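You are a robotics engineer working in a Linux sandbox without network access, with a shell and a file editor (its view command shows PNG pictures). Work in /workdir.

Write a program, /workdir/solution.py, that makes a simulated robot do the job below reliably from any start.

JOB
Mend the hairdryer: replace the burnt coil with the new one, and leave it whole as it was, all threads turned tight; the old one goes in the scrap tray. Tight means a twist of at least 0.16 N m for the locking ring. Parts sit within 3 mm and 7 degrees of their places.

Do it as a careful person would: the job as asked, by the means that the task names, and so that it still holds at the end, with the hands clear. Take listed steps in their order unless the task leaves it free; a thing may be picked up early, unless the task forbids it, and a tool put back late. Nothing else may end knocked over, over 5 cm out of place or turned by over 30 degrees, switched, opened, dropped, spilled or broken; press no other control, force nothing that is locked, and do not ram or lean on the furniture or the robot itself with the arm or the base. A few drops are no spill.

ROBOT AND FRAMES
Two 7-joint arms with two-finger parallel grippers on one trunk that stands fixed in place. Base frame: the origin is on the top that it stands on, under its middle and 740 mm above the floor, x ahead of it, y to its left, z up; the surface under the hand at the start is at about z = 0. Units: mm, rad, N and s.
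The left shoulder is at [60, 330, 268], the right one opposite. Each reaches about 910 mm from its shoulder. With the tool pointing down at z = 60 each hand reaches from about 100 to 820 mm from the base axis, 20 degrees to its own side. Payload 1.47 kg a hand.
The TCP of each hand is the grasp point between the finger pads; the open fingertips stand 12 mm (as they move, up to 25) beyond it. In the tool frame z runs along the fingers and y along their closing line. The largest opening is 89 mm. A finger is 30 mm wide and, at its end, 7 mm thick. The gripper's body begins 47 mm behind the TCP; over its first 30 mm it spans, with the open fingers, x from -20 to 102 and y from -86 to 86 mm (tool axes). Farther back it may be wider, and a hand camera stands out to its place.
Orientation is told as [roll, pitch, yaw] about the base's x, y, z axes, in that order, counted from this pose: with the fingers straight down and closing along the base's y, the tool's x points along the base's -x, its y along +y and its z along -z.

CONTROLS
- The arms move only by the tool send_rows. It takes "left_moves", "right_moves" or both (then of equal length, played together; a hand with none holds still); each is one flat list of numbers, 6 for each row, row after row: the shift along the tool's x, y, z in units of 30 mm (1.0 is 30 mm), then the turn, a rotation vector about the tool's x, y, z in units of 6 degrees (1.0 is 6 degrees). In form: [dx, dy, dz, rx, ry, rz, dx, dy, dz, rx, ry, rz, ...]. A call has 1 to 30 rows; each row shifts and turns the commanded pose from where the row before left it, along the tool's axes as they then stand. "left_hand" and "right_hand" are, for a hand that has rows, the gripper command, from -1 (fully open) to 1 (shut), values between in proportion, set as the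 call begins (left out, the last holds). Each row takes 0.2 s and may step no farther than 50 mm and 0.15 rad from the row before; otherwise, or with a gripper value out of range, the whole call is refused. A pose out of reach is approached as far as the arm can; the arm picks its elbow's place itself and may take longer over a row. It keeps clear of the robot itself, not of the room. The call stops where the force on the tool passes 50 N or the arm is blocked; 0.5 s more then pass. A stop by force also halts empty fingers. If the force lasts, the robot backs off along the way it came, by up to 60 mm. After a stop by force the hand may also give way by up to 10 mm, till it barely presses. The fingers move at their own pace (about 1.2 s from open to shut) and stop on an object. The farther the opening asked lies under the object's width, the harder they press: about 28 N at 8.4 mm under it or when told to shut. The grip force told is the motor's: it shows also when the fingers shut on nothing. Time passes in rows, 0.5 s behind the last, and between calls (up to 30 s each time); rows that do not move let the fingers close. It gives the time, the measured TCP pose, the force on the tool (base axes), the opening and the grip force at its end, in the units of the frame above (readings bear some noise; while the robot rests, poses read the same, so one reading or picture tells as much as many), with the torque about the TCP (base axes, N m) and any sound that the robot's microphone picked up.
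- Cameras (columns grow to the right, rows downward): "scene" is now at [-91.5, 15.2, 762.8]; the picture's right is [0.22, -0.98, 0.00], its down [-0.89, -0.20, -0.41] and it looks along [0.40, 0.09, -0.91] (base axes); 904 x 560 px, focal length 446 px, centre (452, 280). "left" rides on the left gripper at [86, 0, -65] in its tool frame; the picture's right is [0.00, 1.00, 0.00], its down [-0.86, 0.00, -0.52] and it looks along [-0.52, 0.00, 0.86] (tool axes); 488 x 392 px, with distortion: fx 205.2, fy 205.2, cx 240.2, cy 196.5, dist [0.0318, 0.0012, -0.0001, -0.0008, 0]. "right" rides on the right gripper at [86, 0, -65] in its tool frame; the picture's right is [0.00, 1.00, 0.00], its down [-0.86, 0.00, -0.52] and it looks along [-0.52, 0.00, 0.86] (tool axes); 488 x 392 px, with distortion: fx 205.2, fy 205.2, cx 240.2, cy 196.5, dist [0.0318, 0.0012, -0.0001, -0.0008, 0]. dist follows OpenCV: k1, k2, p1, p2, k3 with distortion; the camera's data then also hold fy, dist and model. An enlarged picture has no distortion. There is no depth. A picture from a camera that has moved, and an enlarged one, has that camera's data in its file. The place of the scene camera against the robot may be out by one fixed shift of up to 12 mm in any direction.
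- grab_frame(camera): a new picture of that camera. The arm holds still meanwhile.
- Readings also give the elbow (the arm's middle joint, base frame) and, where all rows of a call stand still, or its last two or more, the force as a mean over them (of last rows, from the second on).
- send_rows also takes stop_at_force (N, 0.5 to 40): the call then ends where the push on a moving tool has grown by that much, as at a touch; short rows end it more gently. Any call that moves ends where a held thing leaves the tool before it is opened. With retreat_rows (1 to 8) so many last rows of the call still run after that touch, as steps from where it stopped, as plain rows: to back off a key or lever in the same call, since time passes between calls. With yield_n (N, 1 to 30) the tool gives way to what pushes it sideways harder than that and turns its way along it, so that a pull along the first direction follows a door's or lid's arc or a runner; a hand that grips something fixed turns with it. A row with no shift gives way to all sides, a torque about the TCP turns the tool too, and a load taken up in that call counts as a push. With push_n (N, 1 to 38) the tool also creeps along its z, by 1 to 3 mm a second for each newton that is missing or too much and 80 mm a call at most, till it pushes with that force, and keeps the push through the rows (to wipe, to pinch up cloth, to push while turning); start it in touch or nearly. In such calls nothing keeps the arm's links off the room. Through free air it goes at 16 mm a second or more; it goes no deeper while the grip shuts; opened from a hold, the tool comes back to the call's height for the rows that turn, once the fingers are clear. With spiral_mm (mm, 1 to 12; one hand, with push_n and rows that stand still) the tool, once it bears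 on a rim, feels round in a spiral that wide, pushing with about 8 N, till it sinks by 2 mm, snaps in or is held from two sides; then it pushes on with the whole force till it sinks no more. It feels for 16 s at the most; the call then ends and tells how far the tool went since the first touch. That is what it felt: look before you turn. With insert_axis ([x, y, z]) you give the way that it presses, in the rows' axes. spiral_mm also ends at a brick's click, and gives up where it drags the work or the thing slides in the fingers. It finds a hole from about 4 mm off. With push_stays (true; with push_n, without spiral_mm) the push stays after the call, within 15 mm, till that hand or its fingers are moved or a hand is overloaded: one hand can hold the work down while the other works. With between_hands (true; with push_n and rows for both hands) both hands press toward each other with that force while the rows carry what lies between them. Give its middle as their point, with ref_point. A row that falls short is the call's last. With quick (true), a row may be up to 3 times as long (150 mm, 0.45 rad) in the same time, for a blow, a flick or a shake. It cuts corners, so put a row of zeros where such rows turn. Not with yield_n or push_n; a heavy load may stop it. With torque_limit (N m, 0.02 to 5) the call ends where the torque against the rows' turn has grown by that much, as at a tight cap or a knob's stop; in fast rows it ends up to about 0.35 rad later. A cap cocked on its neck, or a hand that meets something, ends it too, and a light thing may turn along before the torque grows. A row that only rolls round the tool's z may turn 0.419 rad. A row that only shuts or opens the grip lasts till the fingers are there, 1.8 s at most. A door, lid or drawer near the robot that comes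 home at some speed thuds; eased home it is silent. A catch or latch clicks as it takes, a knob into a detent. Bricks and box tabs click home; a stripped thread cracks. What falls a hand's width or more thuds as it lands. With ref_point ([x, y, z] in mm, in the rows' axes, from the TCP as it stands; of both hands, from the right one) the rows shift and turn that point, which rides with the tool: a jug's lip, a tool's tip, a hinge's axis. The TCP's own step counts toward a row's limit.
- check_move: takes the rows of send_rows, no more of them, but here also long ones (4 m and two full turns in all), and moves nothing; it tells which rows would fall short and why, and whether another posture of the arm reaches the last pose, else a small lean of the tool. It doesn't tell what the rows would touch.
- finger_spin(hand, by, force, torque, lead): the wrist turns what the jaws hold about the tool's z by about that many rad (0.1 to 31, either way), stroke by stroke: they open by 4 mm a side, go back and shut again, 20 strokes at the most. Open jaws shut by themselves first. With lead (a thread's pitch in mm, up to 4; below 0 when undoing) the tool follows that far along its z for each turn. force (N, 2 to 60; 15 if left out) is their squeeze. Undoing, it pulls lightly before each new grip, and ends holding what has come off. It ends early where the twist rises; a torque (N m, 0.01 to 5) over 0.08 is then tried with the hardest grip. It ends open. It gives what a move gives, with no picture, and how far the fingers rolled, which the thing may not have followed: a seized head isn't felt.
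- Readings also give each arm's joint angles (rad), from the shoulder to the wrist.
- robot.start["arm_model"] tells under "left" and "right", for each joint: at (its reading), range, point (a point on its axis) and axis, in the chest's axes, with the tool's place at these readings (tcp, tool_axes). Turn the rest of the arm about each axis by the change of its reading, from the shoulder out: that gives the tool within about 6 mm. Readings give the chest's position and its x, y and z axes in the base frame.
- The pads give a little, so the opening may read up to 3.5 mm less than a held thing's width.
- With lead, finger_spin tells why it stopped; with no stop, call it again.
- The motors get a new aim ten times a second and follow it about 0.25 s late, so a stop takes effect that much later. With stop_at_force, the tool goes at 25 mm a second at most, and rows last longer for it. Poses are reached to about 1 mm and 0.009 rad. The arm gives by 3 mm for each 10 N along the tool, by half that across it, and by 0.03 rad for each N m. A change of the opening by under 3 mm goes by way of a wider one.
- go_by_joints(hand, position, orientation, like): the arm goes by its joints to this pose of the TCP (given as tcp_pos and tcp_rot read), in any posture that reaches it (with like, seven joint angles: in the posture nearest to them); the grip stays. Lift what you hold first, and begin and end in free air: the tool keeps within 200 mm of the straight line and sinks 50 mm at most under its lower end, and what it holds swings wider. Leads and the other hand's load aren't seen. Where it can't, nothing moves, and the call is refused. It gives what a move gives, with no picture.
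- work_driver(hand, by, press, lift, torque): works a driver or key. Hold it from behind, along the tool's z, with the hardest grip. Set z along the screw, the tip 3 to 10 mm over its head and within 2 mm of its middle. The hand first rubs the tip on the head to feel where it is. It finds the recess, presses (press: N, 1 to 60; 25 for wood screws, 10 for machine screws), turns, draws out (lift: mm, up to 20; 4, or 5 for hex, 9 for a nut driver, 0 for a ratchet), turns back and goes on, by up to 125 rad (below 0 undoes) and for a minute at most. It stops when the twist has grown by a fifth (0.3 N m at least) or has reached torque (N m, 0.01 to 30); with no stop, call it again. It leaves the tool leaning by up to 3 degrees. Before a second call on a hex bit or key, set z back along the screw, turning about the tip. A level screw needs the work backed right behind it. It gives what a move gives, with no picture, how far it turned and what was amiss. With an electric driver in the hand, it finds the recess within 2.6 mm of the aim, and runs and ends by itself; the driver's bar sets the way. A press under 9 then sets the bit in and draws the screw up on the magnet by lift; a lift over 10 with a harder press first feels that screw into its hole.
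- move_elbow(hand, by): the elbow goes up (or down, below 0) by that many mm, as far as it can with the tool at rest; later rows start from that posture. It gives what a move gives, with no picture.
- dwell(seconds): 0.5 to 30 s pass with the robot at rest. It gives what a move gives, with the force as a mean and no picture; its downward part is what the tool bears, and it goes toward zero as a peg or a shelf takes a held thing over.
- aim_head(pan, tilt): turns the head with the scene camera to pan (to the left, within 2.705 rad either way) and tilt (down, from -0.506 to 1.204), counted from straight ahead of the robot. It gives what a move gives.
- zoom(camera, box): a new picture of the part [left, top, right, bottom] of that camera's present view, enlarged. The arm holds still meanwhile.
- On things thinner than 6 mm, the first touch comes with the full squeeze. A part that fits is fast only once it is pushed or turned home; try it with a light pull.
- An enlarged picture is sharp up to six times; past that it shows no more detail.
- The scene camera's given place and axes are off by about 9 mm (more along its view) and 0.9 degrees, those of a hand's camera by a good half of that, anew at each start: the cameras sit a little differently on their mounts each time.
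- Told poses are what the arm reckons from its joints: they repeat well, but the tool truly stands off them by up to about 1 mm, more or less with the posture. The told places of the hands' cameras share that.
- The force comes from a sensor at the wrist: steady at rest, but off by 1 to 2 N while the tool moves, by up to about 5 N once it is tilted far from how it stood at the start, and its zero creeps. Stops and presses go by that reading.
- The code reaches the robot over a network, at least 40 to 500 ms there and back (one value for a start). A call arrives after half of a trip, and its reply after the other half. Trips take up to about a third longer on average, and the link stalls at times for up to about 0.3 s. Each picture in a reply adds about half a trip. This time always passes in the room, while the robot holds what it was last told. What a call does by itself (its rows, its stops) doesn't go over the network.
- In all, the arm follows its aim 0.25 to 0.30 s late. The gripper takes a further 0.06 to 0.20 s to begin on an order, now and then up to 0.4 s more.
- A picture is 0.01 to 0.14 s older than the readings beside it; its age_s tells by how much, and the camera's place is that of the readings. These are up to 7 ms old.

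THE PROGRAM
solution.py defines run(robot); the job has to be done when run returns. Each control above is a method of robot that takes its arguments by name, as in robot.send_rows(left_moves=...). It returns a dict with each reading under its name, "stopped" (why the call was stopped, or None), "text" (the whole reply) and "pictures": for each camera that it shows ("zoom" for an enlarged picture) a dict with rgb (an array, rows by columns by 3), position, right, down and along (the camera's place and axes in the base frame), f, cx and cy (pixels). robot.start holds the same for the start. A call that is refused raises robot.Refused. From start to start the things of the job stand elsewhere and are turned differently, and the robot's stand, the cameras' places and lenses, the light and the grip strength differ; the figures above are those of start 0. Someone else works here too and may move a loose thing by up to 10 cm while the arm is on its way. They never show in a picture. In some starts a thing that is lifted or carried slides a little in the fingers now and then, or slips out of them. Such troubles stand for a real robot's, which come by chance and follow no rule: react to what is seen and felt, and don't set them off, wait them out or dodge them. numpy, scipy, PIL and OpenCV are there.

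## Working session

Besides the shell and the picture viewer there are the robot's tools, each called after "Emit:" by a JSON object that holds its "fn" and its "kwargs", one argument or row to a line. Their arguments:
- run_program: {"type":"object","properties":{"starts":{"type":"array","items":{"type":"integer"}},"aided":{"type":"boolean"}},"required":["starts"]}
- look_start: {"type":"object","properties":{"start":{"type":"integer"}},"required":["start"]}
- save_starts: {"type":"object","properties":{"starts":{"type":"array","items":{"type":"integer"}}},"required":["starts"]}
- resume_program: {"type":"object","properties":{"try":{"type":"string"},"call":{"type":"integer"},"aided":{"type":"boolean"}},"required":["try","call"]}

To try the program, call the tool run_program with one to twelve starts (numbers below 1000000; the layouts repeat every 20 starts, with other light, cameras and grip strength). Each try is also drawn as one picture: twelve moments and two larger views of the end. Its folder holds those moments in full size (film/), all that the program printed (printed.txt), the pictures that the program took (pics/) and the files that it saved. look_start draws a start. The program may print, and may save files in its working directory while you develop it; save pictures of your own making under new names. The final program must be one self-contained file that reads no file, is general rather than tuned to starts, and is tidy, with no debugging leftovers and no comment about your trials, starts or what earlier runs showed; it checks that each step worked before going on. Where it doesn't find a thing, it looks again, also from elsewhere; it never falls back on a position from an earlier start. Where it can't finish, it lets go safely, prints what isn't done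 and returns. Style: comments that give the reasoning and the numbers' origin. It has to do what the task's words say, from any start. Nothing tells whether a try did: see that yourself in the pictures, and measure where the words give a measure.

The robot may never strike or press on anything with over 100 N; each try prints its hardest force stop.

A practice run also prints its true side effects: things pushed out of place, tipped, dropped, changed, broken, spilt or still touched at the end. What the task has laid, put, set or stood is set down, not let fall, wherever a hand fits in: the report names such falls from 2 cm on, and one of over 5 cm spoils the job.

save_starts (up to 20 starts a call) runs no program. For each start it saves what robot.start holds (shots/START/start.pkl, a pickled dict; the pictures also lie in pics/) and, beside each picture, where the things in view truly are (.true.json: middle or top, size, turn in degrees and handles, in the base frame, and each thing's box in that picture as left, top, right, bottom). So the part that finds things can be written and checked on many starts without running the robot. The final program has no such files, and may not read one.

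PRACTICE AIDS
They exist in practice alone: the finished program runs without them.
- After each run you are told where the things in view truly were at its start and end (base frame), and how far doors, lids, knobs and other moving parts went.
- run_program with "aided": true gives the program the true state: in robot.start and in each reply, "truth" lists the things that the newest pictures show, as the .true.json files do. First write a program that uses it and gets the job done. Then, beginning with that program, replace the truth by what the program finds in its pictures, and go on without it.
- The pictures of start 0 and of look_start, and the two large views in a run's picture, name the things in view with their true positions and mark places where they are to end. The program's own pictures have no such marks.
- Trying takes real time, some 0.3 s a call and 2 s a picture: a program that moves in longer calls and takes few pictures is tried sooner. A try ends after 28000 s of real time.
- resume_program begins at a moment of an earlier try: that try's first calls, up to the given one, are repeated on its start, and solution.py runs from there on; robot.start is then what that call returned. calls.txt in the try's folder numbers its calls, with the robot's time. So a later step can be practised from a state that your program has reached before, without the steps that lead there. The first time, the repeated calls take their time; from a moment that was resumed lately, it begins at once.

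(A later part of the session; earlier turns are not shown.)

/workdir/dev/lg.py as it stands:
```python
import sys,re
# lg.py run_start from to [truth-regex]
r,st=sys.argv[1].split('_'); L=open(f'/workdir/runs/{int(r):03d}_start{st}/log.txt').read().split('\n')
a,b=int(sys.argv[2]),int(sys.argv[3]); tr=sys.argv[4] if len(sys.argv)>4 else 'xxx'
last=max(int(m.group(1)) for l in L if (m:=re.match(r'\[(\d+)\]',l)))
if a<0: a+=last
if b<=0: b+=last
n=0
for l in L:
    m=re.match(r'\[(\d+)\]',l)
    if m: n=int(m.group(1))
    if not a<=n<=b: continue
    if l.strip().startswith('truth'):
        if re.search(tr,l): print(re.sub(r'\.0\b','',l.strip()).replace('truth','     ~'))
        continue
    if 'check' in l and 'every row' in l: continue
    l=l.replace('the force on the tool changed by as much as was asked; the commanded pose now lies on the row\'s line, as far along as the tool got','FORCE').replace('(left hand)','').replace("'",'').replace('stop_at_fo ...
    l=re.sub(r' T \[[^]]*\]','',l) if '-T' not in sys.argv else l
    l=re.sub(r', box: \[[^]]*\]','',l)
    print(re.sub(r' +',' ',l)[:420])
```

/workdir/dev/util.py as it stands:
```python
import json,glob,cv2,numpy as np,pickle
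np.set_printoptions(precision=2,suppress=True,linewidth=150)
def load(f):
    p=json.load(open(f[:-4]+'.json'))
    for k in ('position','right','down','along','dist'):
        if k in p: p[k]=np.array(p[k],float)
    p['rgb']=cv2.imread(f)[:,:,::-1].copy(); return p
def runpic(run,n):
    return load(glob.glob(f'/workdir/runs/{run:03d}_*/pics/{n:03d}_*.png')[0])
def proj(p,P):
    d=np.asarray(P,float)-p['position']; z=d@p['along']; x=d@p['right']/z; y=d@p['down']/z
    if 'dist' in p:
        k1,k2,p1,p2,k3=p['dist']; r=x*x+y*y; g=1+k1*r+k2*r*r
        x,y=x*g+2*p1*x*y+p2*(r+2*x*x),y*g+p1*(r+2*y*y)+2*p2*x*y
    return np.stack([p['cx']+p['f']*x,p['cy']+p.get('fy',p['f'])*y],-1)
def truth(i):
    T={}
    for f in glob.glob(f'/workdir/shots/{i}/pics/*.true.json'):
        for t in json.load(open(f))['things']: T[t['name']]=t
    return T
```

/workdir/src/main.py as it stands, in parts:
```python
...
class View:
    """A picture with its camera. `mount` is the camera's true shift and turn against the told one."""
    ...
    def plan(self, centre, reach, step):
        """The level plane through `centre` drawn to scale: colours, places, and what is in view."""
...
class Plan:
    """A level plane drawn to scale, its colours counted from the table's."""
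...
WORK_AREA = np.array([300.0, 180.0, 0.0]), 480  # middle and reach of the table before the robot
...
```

Emit:
{"fn": "run_program", "kwargs": {
  "starts": [0,20,33,25,22,24,26,28,29,30,32,35],
  "aided": true
}}

```text
start 0: the program ran to its end; ended at 592 s after 314 calls; force stops 1, the hardest at 50 N; side effects: none; picture: runs/027_start0/film.png
truly, at the start (base frame, mm): coil middle [162.0, 265.0, 27.0], turned -152.0 degrees; rear shell middle [315.0, 279.0, 114.0], turned -135.0 degrees; locking ring middle [315.0, 279.0, 74.0], turned -135.0 degrees; scrap top [150.0, 32.0, 4.0], turned 53.0 degrees; leaflet middle [438.0, -40.0, 133.0], turned -127.0 degrees; jam pot middle [350.0, 583.0, 18.0], turned -149.0 degrees; scrap tray middle [150.0, 32.0, 15.0], turned 53.0 degrees
truly, at the end (base frame, mm): coil middle [315.0, 279.0, 72.0], turned 164.0 degrees; heat shield middle [316.0, 279.0, 76.0], turned -135.0 degrees; fan motor middle [315.0, 279.0, 123.0], turned -135.0 degrees; fan wheel middle [315.0, 279.0, 137.0], turned -135.0 degrees; rear shell middle [314.0, 279.0, 114.0], turned -137.0 degrees; locking ring middle [315.0, 279.0, 74.0], turned -129.0 degrees; burnt coil middle [152.0, 30.0, 31.0], turned 163.0 degrees; scrap top [150.0, 32.0, 4.0], turned 53.0 degrees; jam pot middle [350.0, 583.0, 18.0], turned -149.0 degrees
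The locking ring took a twist of 0.47 N m.
The hairdryer is mended, and the burnt coil is in the scrap tray.

start 20: the program ran to its end; ended at 512 s after 325 calls; force stops 0; side effects: none; picture: runs/027_start20/film.png
truly, at the start (base frame, mm): coil middle [162.0, 265.0, 27.0], turned -152.0 degrees; rear shell middle [315.0, 279.0, 114.0], turned -135.0 degrees; locking ring middle [315.0, 279.0, 74.0], turned -135.0 degrees; scrap top [150.0, 32.0, 4.0], turned 53.0 degrees; leaflet middle [438.0, -40.0, 133.0], turned -127.0 degrees; jam pot middle [350.0, 583.0, 18.0], turned -149.0 degrees; scrap tray middle [150.0, 32.0, 15.0], turned 53.0 degrees
truly, at the end (base frame, mm): coil middle [315.0, 280.0, 72.0], turned -137.0 degrees; heat shield middle [315.0, 280.0, 77.0], turned -135.0 degrees; fan motor middle [315.0, 280.0, 123.0], turned -135.0 degrees; fan wheel middle [315.0, 280.0, 138.0], turned -135.0 degrees; rear shell middle [314.0, 280.0, 114.0], turned -138.0 degrees; locking ring middle [315.0, 279.0, 74.0], turned -136.0 degrees; burnt coil middle [150.0, 32.0, 31.0], turned 163.0 degrees; scrap top [150.0, 32.0, 4.0], turned 53.0 degrees; jam pot middle [350.0, 583.0, 18.0], turned -149.0 degrees
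The locking ring took a twist of 0.49 N m.
The hairdryer is mended, and the burnt coil is in the scrap tray.

start 33: the program ran to its end; ended at 662 s after 361 calls; force stops 0; side effects: none; picture: runs/027_start33/film.png
truly, at the start (base frame, mm): coil middle [152.0, 260.0, 27.0], turned -101.0 degrees; rear shell middle [279.0, 173.0, 114.0], turned -135.0 degrees; locking ring middle [279.0, 173.0, 74.0], turned -135.0 degrees; scrap top [60.0, -145.0, 4.0], turned -135.0 degrees; leaflet middle [541.0, 58.0, 133.0], turned -131.0 degrees; jam pot middle [315.0, 477.0, 18.0], turned -149.0 degrees
truly, at the end (base frame, mm): coil middle [280.0, 173.0, 72.0], turned -75.0 degrees; rear shell middle [280.0, 173.0, 114.0], turned -135.0 degrees; locking ring middle [279.0, 173.0, 74.0], turned -27.0 degrees; burnt coil middle [62.0, -147.0, 31.0], turned -159.0 degrees; scrap top [60.0, -145.0, 4.0], turned -135.0 degrees; jam pot middle [315.0, 477.0, 18.0], turned -149.0 degrees
Once more: the jaws did not get hold of the new coil.
The locking ring took a twist of 0.48 N m.
The hairdryer is mended, and the burnt coil is in the scrap tray.

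start 25: the program ran to its end; ended at 633 s after 327 calls; force stops 0; side effects: none; picture: runs/027_start25/film.png
truly, at the start (base frame, mm): coil middle [169.0, 255.0, 27.0], turned 132.0 degrees; rear shell middle [350.0, 173.0, 114.0], turned -135.0 degrees; locking ring middle [350.0, 173.0, 74.0], turned -135.0 degrees; scrap top [131.0, -145.0, 4.0], turned -135.0 degrees; leaflet middle [581.0, 79.0, 133.0], turned -142.0 degrees; jam pot middle [385.0, 477.0, 18.0], turned -149.0 degrees
truly, at the end (base frame, mm): coil middle [351.0, 172.0, 72.0], turned 165.0 degrees; rear shell middle [350.0, 173.0, 114.0], turned -134.0 degrees; locking ring middle [350.0, 173.0, 74.0], turned -127.0 degrees; burnt coil middle [131.0, -147.0, 31.0], turned 173.0 degrees; scrap top [131.0, -145.0, 4.0], turned -135.0 degrees; jam pot middle [385.0, 477.0, 18.0], turned -149.0 degrees
The locking ring took a twist of 0.41 N m.
The hairdryer is mended, and the burnt coil is in the scrap tray.

start 22: the program ran to its end; ended at 534 s after 308 calls; force stops 0; side effects: none; picture: runs/027_start22/film.png
truly, at the start (base frame, mm): coil middle [221.0, 133.0, 27.0], turned -88.0 degrees; rear shell middle [421.0, 244.0, 114.0], turned -135.0 degrees; locking ring middle [421.0, 244.0, 74.0], turned -135.0 degrees; scrap top [305.0, 16.0, 4.0], turned 150.0 degrees; leaflet middle [511.0, -63.0, 133.0], turned -132.0 degrees; scrap tray middle [305.0, 16.0, 15.0], turned 150.0 degrees; jam pot middle [456.0, 548.0, 18.0], turned -149.0 degrees
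truly, at the end (base frame, mm): coil middle [422.0, 243.0, 72.0], turned -76.0 degrees; heat shield middle [422.0, 243.0, 77.0], turned -134.0 degrees; fan motor middle [422.0, 243.0, 123.0], turned -143.0 degrees; fan wheel middle [422.0, 243.0, 138.0], turned -142.0 degrees; rear shell middle [421.0, 244.0, 114.0], turned -135.0 degrees; locking ring middle [421.0, 244.0, 74.0], turned -129.0 degrees; burnt coil middle [306.0, 14.0, 31.0], turned -174.0 degrees; scrap top [305.0, 16.0, 4.0], turned 150.0 degrees; jam pot middle [456.0, 548.0, 18.0], turned -149.0 degrees
The locking ring took a twist of 0.59 N m.
The hairdryer is mended, and the burnt coil is in the scrap tray.

start 24: the program ran to its end; ended at 331 s after 255 calls; force stops 0; side effects: none; picture: runs/027_start24/film.png
truly, at the start (base frame, mm): coil middle [247.0, 193.0, 27.0], turned 3.0 degrees; rear shell middle [350.0, 173.0, 114.0], turned -135.0 degrees; locking ring middle [350.0, 173.0, 74.0], turned -135.0 degrees; scrap top [153.0, -96.0, 4.0], turned -144.0 degrees; leaflet middle [529.0, 16.0, 133.0], turned -150.0 degrees; jam pot middle [385.0, 477.0, 18.0], turned -149.0 degrees
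truly, at the end (base frame, mm): coil middle [101.0, -195.0, 19.0], turned -135.0 degrees; heat shield middle [545.0, 277.0, 28.0], turned -113.0 degrees; fan motor middle [545.0, 277.0, 74.0], turned -113.0 degrees; fan wheel middle [545.0, 277.0, 89.0], turned -113.0 degrees; rear shell middle [414.0, 276.0, 39.0], turned -100.0 degrees; locking ring middle [413.0, 276.0, 9.0], turned -11.0 degrees; burnt coil middle [153.0, -95.0, 31.0], turned 175.0 degrees; scrap top [153.0, -96.0, 4.0], turned -144.0 degrees; leaflet middle [529.0, 16.0, 133.0], turned -150.0 degrees; scrap tray middle [153.0, -96.0, 15.0], turned -144.0 degrees
Once more: the new coil slipped from the fingers.
Stopped: the new coil is not to be seen standing anywhere.
Not done: fit the new coil; put back heat shield, motor and fan; put on the rear shell; tighten the locking ring.

start 26: the program ran to its end; ended at 559 s after 292 calls; force stops 0; side effects: none; picture: runs/027_start26/film.png
truly, at the start (base frame, mm): coil middle [187.0, 110.0, 27.0], turned 132.0 degrees; rear shell middle [421.0, 244.0, 114.0], turned -135.0 degrees; locking ring middle [421.0, 244.0, 74.0], turned -135.0 degrees; scrap top [202.0, -74.0, 4.0], turned -135.0 degrees; jam pot middle [456.0, 548.0, 18.0], turned -149.0 degrees; leaflet middle [552.0, -12.0, 133.0], turned -137.0 degrees; scrap tray middle [202.0, -74.0, 15.0], turned -135.0 degrees
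truly, at the end (base frame, mm): coil middle [421.0, 243.0, 72.0], turned 164.0 degrees; heat shield middle [422.0, 244.0, 77.0], turned -135.0 degrees; fan motor middle [422.0, 244.0, 123.0], turned -135.0 degrees; fan wheel middle [422.0, 244.0, 138.0], turned -135.0 degrees; rear shell middle [421.0, 244.0, 114.0], turned -136.0 degrees; locking ring middle [421.0, 244.0, 74.0], turned -131.0 degrees; burnt coil middle [202.0, -76.0, 31.0], turned 167.0 degrees; scrap top [202.0, -74.0, 4.0], turned -135.0 degrees; jam pot middle [456.0, 548.0, 18.0], turned -149.0 degrees
The locking ring took a twist of 0.75 N m.
The hairdryer is mended, and the burnt coil is in the scrap tray.

start 28: the program ran to its end; ended at 570 s after 298 calls; force stops 0; side effects: none; picture: runs/027_start28/film.png
truly, at the start (base frame, mm): coil middle [200.0, 126.0, 27.0], turned -122.0 degrees; rear shell middle [421.0, 244.0, 114.0], turned -135.0 degrees; locking ring middle [421.0, 244.0, 74.0], turned -135.0 degrees; scrap top [202.0, -74.0, 4.0], turned -135.0 degrees; leaflet middle [510.0, -51.0, 133.0], turned -144.0 degrees; jam pot middle [456.0, 548.0, 18.0], turned -149.0 degrees; scrap tray middle [202.0, -74.0, 15.0], turned -135.0 degrees
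truly, at the end (base frame, mm): coil middle [421.0, 244.0, 72.0], turned -75.0 degrees; heat shield middle [420.0, 244.0, 77.0], turned -135.0 degrees; rear shell middle [421.0, 244.0, 114.0], turned -135.0 degrees; locking ring middle [421.0, 244.0, 74.0], turned -37.0 degrees; burnt coil middle [204.0, -77.0, 31.0], turned 168.0 degrees; scrap top [202.0, -74.0, 4.0], turned -135.0 degrees; jam pot middle [456.0, 548.0, 18.0], turned -149.0 degrees
The locking ring took a twist of 0.42 N m.
The hairdryer is mended, and the burnt coil is in the scrap tray.

start 29: the program ran to its end; ended at 611 s after 303 calls; force stops 0; side effects: none; picture: runs/027_start29/film.png
truly, at the start (base frame, mm): coil middle [375.0, -10.0, 27.0], turned 11.0 degrees; rear shell middle [350.0, 173.0, 114.0], turned -135.0 degrees; locking ring middle [350.0, 173.0, 74.0], turned -135.0 degrees; scrap top [131.0, -145.0, 4.0], turned -135.0 degrees; leaflet middle [510.0, -178.0, 133.0], turned -135.0 degrees; scrap tray middle [131.0, -145.0, 15.0], turned -135.0 degrees; jam pot middle [385.0, 477.0, 18.0], turned -149.0 degrees
truly, at the end (base frame, mm): coil middle [351.0, 173.0, 72.0], turned 43.0 degrees; heat shield middle [350.0, 173.0, 77.0], turned -135.0 degrees; fan motor middle [350.0, 173.0, 123.0], turned -134.0 degrees; fan wheel middle [350.0, 173.0, 138.0], turned -135.0 degrees; rear shell middle [350.0, 174.0, 114.0], turned -135.0 degrees; locking ring middle [350.0, 173.0, 74.0], turned -50.0 degrees; burnt coil middle [132.0, -144.0, 31.0], turned 172.0 degrees; scrap top [131.0, -145.0, 4.0], turned -135.0 degrees; jam pot middle [385.0, 477.0, 18.0], turned -149.0 degrees
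The locking ring took a twist of 0.49 N m.
The hairdryer is mended, and the burnt coil is in the scrap tray.

start 30: the program ran to its end; ended at 351 s after 208 calls; force stops 0; side effects: none; picture: runs/027_start30/film.png
truly, at the start (base frame, mm): coil middle [183.0, 216.0, 27.0], turned 111.0 degrees; rear shell middle [279.0, 173.0, 114.0], turned -135.0 degrees; locking ring middle [279.0, 173.0, 74.0], turned -135.0 degrees; scrap top [60.0, -145.0, 4.0], turned -135.0 degrees; jam pot middle [315.0, 477.0, 18.0], turned -149.0 degrees; leaflet middle [507.0, 84.0, 133.0], turned -124.0 degrees
truly, at the end (base frame, mm): coil middle [184.0, 216.0, 27.0], turned 111.0 degrees; fan wheel middle [450.0, 344.0, 89.0], turned -97.0 degrees; rear shell middle [340.0, 278.0, 39.0], turned -95.0 degrees; locking ring middle [340.0, 278.0, 9.0], turned -72.0 degrees; burnt coil middle [62.0, -145.0, 31.0], turned -160.0 degrees; scrap top [60.0, -145.0, 4.0], turned -135.0 degrees; leaflet middle [507.0, 84.0, 133.0], turned -124.0 degrees; jam pot middle [315.0, 477.0, 18.0], turned -149.0 degrees; scrap tray middle [60.0, -145.0, 15.0], turned -135.0 degrees
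Stopped: there is no place in reach for the new coil.
Not done: fit the new coil; put back heat shield, motor and fan; put on the rear shell; tighten the locking ring.

start 32: the program ran to its end; ended at 616 s after 323 calls; force stops 0; side effects: none; picture: runs/027_start32/film.png
truly, at the start (base frame, mm): coil middle [85.0, 58.0, 27.0], turned 129.0 degrees; rear shell middle [315.0, 209.0, 114.0], turned -135.0 degrees; locking ring middle [315.0, 209.0, 74.0], turned -135.0 degrees; scrap top [95.0, -110.0, 4.0], turned -135.0 degrees; leaflet middle [523.0, -37.0, 133.0], turned -148.0 degrees; jam pot middle [350.0, 513.0, 18.0], turned -149.0 degrees
truly, at the end (base frame, mm): coil middle [315.0, 208.0, 72.0], turned 45.0 degrees; heat shield middle [315.0, 209.0, 77.0], turned -134.0 degrees; fan motor middle [315.0, 209.0, 123.0], turned -135.0 degrees; fan wheel middle [315.0, 208.0, 138.0], turned -135.0 degrees; rear shell middle [315.0, 209.0, 114.0], turned -132.0 degrees; locking ring middle [315.0, 209.0, 74.0], turned 49.0 degrees; burnt coil middle [96.0, -110.0, 31.0], turned 165.0 degrees; scrap top [95.0, -110.0, 4.0], turned -135.0 degrees; jam pot middle [350.0, 513.0, 18.0], turned -149.0 degrees
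The locking ring took a twist of 0.51 N m.
The hairdryer is mended, and the burnt coil is in the scrap tray.

start 35: the program ran to its end; ended at 584 s after 303 calls; force stops 0; side effects: none; picture: runs/027_start35/film.png
truly, at the start (base frame, mm): coil middle [212.0, 197.0, 27.0], turned 174.0 degrees; rear shell middle [279.0, 102.0, 114.0], turned -135.0 degrees; locking ring middle [279.0, 102.0, 74.0], turned -135.0 degrees; scrap top [101.0, -111.0, 4.0], turned 135.0 degrees; leaflet middle [512.0, -43.0, 133.0], turned -118.0 degrees; jam pot middle [315.0, 407.0, 18.0], turned -149.0 degrees
truly, at the end (base frame, mm): heat shield middle [279.0, 104.0, 77.0], turned -135.0 degrees; fan motor middle [279.0, 104.0, 123.0], turned -135.0 degrees; fan wheel middle [279.0, 104.0, 138.0], turned -135.0 degrees; rear shell middle [280.0, 103.0, 114.0], turned -135.0 degrees; locking ring middle [279.0, 102.0, 74.0], turned -99.0 degrees; burnt coil middle [102.0, -113.0, 31.0], turned -174.0 degrees; scrap top [101.0, -111.0, 4.0], turned 135.0 degrees; jam pot middle [315.0, 407.0, 18.0], turned -149.0 degrees
The locking ring took a twist of 0.76 N m.
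The hairdryer is mended, and the burnt coil is in the scrap tray.
```

```bash
cd /workdir; python3 dev/st.py 27; python3 dev/lg.py 27_0 1 400 'xx' | grep -v check | grep -B7 -A5 "50 N\|passed\|blocked" | cut -c1-330
```

```text
027_start0 minscore 0.55 res [1.5, 2.1, 0.8, 0.5] touch [65, 58, 67, 59, 104, 108, 163, 140] spir 0 F 7 chk 51 oor 0 creep 2 []
027_start20 minscore 0.55 res [1.0, 1.2, 0.8, 2.0] touch [76, 58, 64, 58, 104, 107, 162, 140] spir 0 F 7 chk 53 oor 0 creep 15 []
027_start22 minscore 0.58 res [0.8, 2.0, 1.4, 1.1] touch [64, 58, 63, 104, 110, 163, 140] spir 0 F 8 chk 44 oor 0 creep 21 []
027_start24 minscore 0.23 res [] touch [66, 58, 64] spir 0 F 8 chk 40 oor 0 creep 0 ['Once more: the new coil slipped from the fingers.', 'Stopped: the new coil is not to be seen standing anywh', 'Not done: fit the new coil; put back heat shield, moto']
027_start25 minscore 0.59 res [0.6, 0.9, 0.9, 0.5] touch [65, 58, 63, 59, 105, 107, 163, 140] spir 0 F 5 chk 49 oor 0 creep 21 []
027_start26 minscore 0.57 res [1.5, 1.2, 1.4, 1.4] touch [64, 59, 63, 104, 107, 163, 140] spir 0 F 6 chk 44 oor 0 creep 1 []
027_start28 minscore 0.62 res [1.3, 0.3, 1.3, 1.4] touch [65, 58, 64, 105, 107, 163, 139] spir 0 F 9 chk 44 oor 0 creep 1 []
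027_start29 minscore 0.57 res [1.0, 0.7, 1.3, 1.2] touch [65, 58, 63, 104, 107, 163, 140] spir 0 F 7 chk 44 oor 0 creep 6 []
027_start30 minscore 0.58 res [] touch [65, 58, 63] spir 0 F 7 chk 40 oor 0 creep 0 ['Stopped: there is no place in reach for the new coil.', 'Not done: fit the new coil; put back heat shield, moto']
027_start32 minscore 0.63 res [0.3, 0.3, 0.4, 0.4] touch [65, 58, 64, 59, 104, 108, 163, 140] spir 0 F 7 chk 49 oor 0 creep 1 []
027_start33 minscore 0.6 res [1.9, 1.9, 1.6, 1.5] touch [65, 58, 63, 59, 104, 107, 163, 140] spir 0 F 8 chk 78 oor 1 creep 2 ['Once more: the jaws did not get hold of the new coil.']
027_start35 minscore 0.57 res [1.7, 2.3, 1.4, 1.6] touch [65, 58, 63, 105, 107, 163, 140] spir 0 F 6 chk 44 oor 0 creep 3 []
[73] turn_out/close/set_gap n=1 {g: -0.26} t=160.8 [322.9 282.1 87.2] [ -0.1 -52. -160.8] F [-0.1, -0.4, 0.2] gap 60.5 13.7 
[74] undo/turn_out/swing n=13 t=164.4 [312.7 287.1 88.2] [ 0.1 -52. -70.8] F [-2.1, 1.6, 3.6] gap 60.5 13.5 
[75] turn_out/open_and_swing/set_gap n=1 {g: -0.66} t=166.1 [312.7 287.1 88.2] [ 0.2 -52. -70.8] F [0.0, -0.4, 0.2] gap 74.0 0.1 
[76] turn_out/open_and_swing/swing n=13 t=169.5 [322.6 281.2 87.8] [ -0.1 -51.9 -160.5] F [-0.1, -0.1, 0.2] gap 74.0 0.1 
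[77] turn_out/close/set_gap n=1 {g: -0.26} t=171.6 [322.5 281.7 87.9] [ -0.4 -51.9 -160.3] F [-1.1, 3.2, 0.2] gap 60.5 14.0 
[78] undo/turn_out/swing n=13 t=175.1 [313.1 286.6 88.6] [ -0.6 -51.9 -70.2] F [-1.5, 2.5, 0.4] gap 60.5 13.6 
[79] undo/turn_out/is_free n=1 t=176.2 [313.3 285.7 91.8] [ -0.5 -52. -70.4] F [-0.1, 0.0, 0.4] gap 60.5 13.2 
[80] undo/turn_out/is_free n=1 t=177.4 [313.4 286. 89.7] [ -0.7 -51.7 -70.6] F [-0.1, -0.3, -0.3] gap 60.5 13.5 STOP stopped in row 1 : the force on the tool passed its limit at 50 N (the readings are from after the stop); the commanded pose is now the measured one 
[81] leave/open_and_swing/set_gap n=1 {g: -0.66} t=178.9 [313.4 286. 89.6] [ -0.7 -51.7 -70.6] F [0.0, -0.5, 0.0] gap 74.0 0.0 
[82] leave/open_and_swing/swing n=7 t=181.2 [319. 285.4 88.8] [ -0.2 -51.9 -115.5] F [-0.1, -0.9, 0.0] gap 74.0 0.0 
[83] undo/leave n=6 t=183.3 [363. 378.2 169. ] [ -0.3 -51.9 -115.2] F [-0.5, -0.1, -0.2] gap 74.0 0.1 
[84] undo/leave n=7 t=185.6 [315.9 279.4 218.5] [ 0.1 -0.1 -115.6] F [-0.4, -0.5, 0.1] gap 74.0 0.1 
[86] head_looks/travel/go n=11 t=189.1 [370.1 400.4 350.1] [ 0.1 -0.3 -135. ] F [-0.1, -0.1, -0.3] gap 74.0 0.1 
```

```bash
cd /workdir && python3 dev/lg.py 27_24 1 400 '^ *truth coil' | grep -v check | grep -B12 -A8 "slipped" | cut -c1-230; echo; python3 dev/lg.py 27_30 180 400 'xx' | cut -c1-200 | tail -22; echo; python3 dev/lg.py 27_33 1 400 '^ *truth coil' | grep -v check | grep -B12 -A12 "Once more" | cut -c1-200
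```

```text
[169] zoom find/look_for/zoom {left}
     ~ coil [247, 193, 27] [41, 41, 54] yaw 3 tilt 0 [0, 54]
 match star_shade 0.77 [245.74 192.75 54. ] 4
[171] line_up/approach/go n=10 t=266.9 [245.6 192.7 99.9] [ -0.1 -0.3 143.6] F [0.0, 0.5, 0.1] gap 57.3 0.1 
[173] zoom line_up/look_for/zoom {left}
     ~ coil [247, 193, 27] [41, 41, 54] yaw 3 tilt 0 [0, 54]
 match star_shade 0.59 [245.89 192.42 54. ] 4
[174] fit/pick n=1 t=267.9 [246.1 192.4 92.3] [ 0. -0.2 143.6] F [-0.3, 0.3, 0.0] gap 57.3 0.1 
[175] fit/pick n=7 {saf: 5} t=269.9 [245.6 192.6 58.8] [ -0.1 0.4 143.6] F [0.0, 0.3, 0.0] gap 57.3 0.0 
[176] fit/pick/set_gap n=1 {g: 0.51} t=271.6 [245.7 192.7 58.9] [ -0.1 0.4 143.7] F [-0.1, 0.3, 0.3] gap 32.3 21.4 
[177] fit/pick n=4 {saf: 12} t=273.0 [246.2 192.4 79.3] [ 0.3 0.2 143.7] F [-0.1, 0.5, -0.6] gap 32.3 22.1 
[179] put/approach/go n=9 t=274.9 [269.7 185. 176.2] [ 0.1 0.1 138.8] F [0.2, 0.6, -0.5] gap 22.1 0.1 STOP stopped in row 7 : the held thing left the tool; the commanded pose is now the measured one 
PRINT Once more: the new coil slipped from the fingers.
[180] fit/recover/set_gap n=1 {g: -0.28} t=276.3 [269.1 185.7 176.6] [ 0.1 0. 139.3] F [0.2, 0.3, 0.0] gap 57.3 0.0 
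[181] fit/pick/set_gap n=1 {g: -0.28} t=277.1 [269.1 185.7 176.6] [ 0.1 0. 139.3] F [0.2, 0.4, -0.1] gap 57.3 0.0 
[183] find/hover/go n=2 t=278.2 [245.3 192.5 193.6] [ -0.3 -0.1 144.1] F [0.2, 0.4, -0.2] gap 57.3 0.1 
[184] zoom find/look_for/zoom {left}
     ~ coil [101, -195, 19] [41, 41, 54] yaw -135 tilt 95 [-12, 49]
 match star_shade 0.24 [242.33 102.59 54. ] 12
[186] find/hover/go n=1 t=279.5 [269.5 186. 194.7] [ 0.1 -0.3 145.4] F [-0.1, 0.3, -0.5] gap 57.3 0.1 
[187] zoom find/look_for/zoom {left}

[190] grab_frame scrap_coil/find_tray/picture {left}
[191] zoom scrap_coil/look_for/zoom {left}
 match star_shade 0.83 [ 61.91 -143.94 58. ] 20
[192] fit/pick/set_gap n=1 {g: -0.28} t=322.9 [ 61.4 -144. 220.3] [ -0.1 0. 130.4] F [0.0, -0.1, 0.2] gap 57.2 0.0 
[194] find/hover/go n=15 t=327.0 [227.7 176.6 194.1] [ -0.1 -0.3 137.3] F [0.1, 0.0, 0.7] gap 57.2 0.1 
[195] zoom find/look_for/zoom {left}
 match star_shade 0.79 [182.35 217.2 54. ] 52
[197] line_up/approach/go n=7 t=330.2 [187.3 209.2 99. ] [ -0.1 -14.1 122.3] F [0.6, 0.1, 0.8] gap 57.2 0.0 
[199] zoom line_up/look_for/zoom {left}
 match star_shade 0.78 [182.22 218. 54. ] 52
[200] fit/pick n=1 t=331.9 [187.1 210.8 91.8] [ -0.2 -13.9 122.4] F [0.4, -0.2, 0.5] gap 57.2 0.0 
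[201] fit/pick n=7 {saf: 5} t=334.1 [182.1 217.8 58.9] [ -0.2 -13.9 122.3] F [0.6, -0.3, 0.4] gap 57.2 0.1 
[202] fit/pick/set_gap n=1 {g: 0.51} t=336.0 [182.2 217.8 59.1] [ 0.3 -14. 122.2] F [0.0, -0.1, 1.7] gap 32.1 19.2 
[203] fit/pick n=4 {saf: 12} t=337.6 [182.7 218.2 79.4] [ 0.3 -14.1 122.2] F [0.5, 0.0, 0.1] gap 32.1 18.7 
PRINT Stopped: there is no place in reach for the new coil.
PRINT Not done: fit the new coil; put back heat shield, motor and fan; put on the rear shell; tighten the locking ring.
[204] let_go/lower_and_open n=18 {saf: 4} t=340.6 [182.8 217.5 59. ] [ -0.1 -13.9 122.3] F [0.4, -0.1, 1.3] gap 32.1 18.8 STOP stopped in row 9 : FORCE 
[205] let_go/lower_and_open/set_gap n=1 {g: -0.26} t=342.1 [182.8 217.5 58.9] [ -0.1 -13.9 122.3] F [0.4, -0.3, 0.7] gap 55.9 0.0 
[206] let_go/lower_and_open n=5 t=343.9 [191.5 203.7 127.2] [ -0.2 -13.9 122.3] F [0.9, -0.2, 0.6] gap 55.9 0.0 
[207] let_go/set_gap n=1 {g: -0.57} t=345.3 [191.6 203.6 127. ] [ 0.3 -14.1 122.2] F [0.6, -0.2, 0.7] gap 69.9 0.0 
[208] let_go n=13 {saf: 15} t=351.4 [209.3 177.4 253.2] [ 0.3 -14.1 122.2] F [1.1, -0.2, 0.4] gap 69.9 0.0 


[186] find/hover/go n=17 t=334.8 [251.7 192.9 194.9] [ 0.3 -0.2 144.2] F [0.2, 0.1, 0.0] gap 57.0 0.1 
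[187] zoom find/look_for/zoom {left}
     ~ coil [152, 260, 27] [41, 41, 54] yaw -101 tilt 0 [0, 54]
 match star_shade 0.74 [153.38 259.87 54. ] 20
[189] line_up/approach/go n=9 t=338.7 [167.9 258.6 97.1] [ -0.1 -21.2 173. ] F [-0.3, -0.4, -0.2] gap 57.0 0.1 
[191] zoom line_up/look_for/zoom {left}
     ~ coil [152, 260, 27] [41, 41, 54] yaw -101 tilt 0 [0, 54]
 match star_shade 0.64 [151.92 259.8 54. ] 20
[192] fit/pick n=1 t=340.8 [163.6 258.9 89.8] [ -0.1 -21.1 173.1] F [0.0, -0.3, 0.3] gap 57.0 0.1 
[193] fit/pick n=7 {saf: 5} t=343.1 [153.3 259.4 62.2] [ -0.1 -21.1 173.1] F [0.2, -0.4, -0.1] gap 57.0 0.1 left hand out of reach, approached as far as the arm can: row 7 (row 7: the arm would meet t
[194] fit/pick/set_gap n=1 {g: -0.28} t=344.2 [153.6 259.8 62.6] [ -0.1 -21. 173.1] F [0.2, -0.4, -0.3] gap 57.0 0.2 
[195] fit/pick n=2 t=345.6 [163.7 258.5 90.4] [ 0.1 -20.7 173.3] F [0.6, -0.1, -0.1] gap 57.0 0.1 
PRINT Once more: the jaws did not get hold of the new coil.
[196] fit/recover/set_gap n=1 {g: -0.28} t=346.7 [163.6 258.5 90.2] [ 0. -20.7 173.3] F [0.4, -0.1, -0.4] gap 57.0 0.1 
[197] fit/pick/set_gap n=1 {g: -0.28} t=347.8 [163.6 258.5 90.2] [ 0. -20.7 173.3] F [0.6, 0.0, -0.5] gap 57.0 0.1 
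[199] find/hover/go n=10 t=351.1 [247.3 187.5 194.9] [ -0.3 -0.1 142.7] F [-0.2, 0.0, 0.0] gap 57.0 0.0 
[200] zoom find/look_for/zoom {left}
     ~ coil [152, 260, 27] [41, 41, 54] yaw -101 tilt 0 [0, 54]
 match star_shade 0.73 [153.19 259.64 54. ] 20
[212] line_up/approach/go n=7 t=358.3 [164.4 250.9 97.2] [ -0.1 -20.8 142.9] F [-0.1, 0.2, -0.1] gap 57.0 0.0 
[214] zoom line_up/look_for/zoom {left}
     ~ coil [152, 260, 27] [41, 41, 54] yaw -101 tilt 0 [0, 54]
 match star_shade 0.69 [151.93 259.97 54. ] 20
[215] fit/pick n=1 t=360.3 [161.9 252.6 89.4] [ -0.1 -20.7 142.9] F [0.0, -0.3, -0.3] gap 57.0 0.0 
[216] fit/pick n=7 {saf: 5} t=362.7 [151.9 260.2 59. ] [ 0.3 -21. 142.8] F [0.1, 0.0, -0.4] gap 57.0 0.0 
```

```bash
cd /workdir && ls runs/027_start30/pics | grep "scene.png"; cat > dev/r3.py <<'E'
import sys,glob; sys.path.insert(0,'/workdir/src'); sys.path.insert(0,'/workdir/dev'); from main import *
import util
out=[]
for d in sys.argv[1:]:
    f=sorted(glob.glob(f'/workdir/runs/{d}/pics/*scene.png'))[3]
    v=View(util.load(f),np.zeros(6)); P=Plan(v,*WORK_AREA)
    rgb,_,_=v.plan(*WORK_AREA,3)
    table = P.seen & (np.abs(P.warm) < 0.09) & (np.abs(P.light) < 0.5)
    im=rgb.astype(np.uint8).copy(); im2=im.copy(); im2[table]=(0,160,0)
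    out.append(np.hstack([im,im2]).transpose(1,0,2)[::-1,::-1])
cv2.imwrite('/workdir/pics/m.png',cv2.resize(np.hstack(out)[...,::-1],None,fx=1.4,fy=1.4))
E
python3 dev/r3.py 027_start30 027_start0 027_start26 027_start35
```

```text
000_scene.png
009_scene.png
026_scene.png
137_scene.png
```

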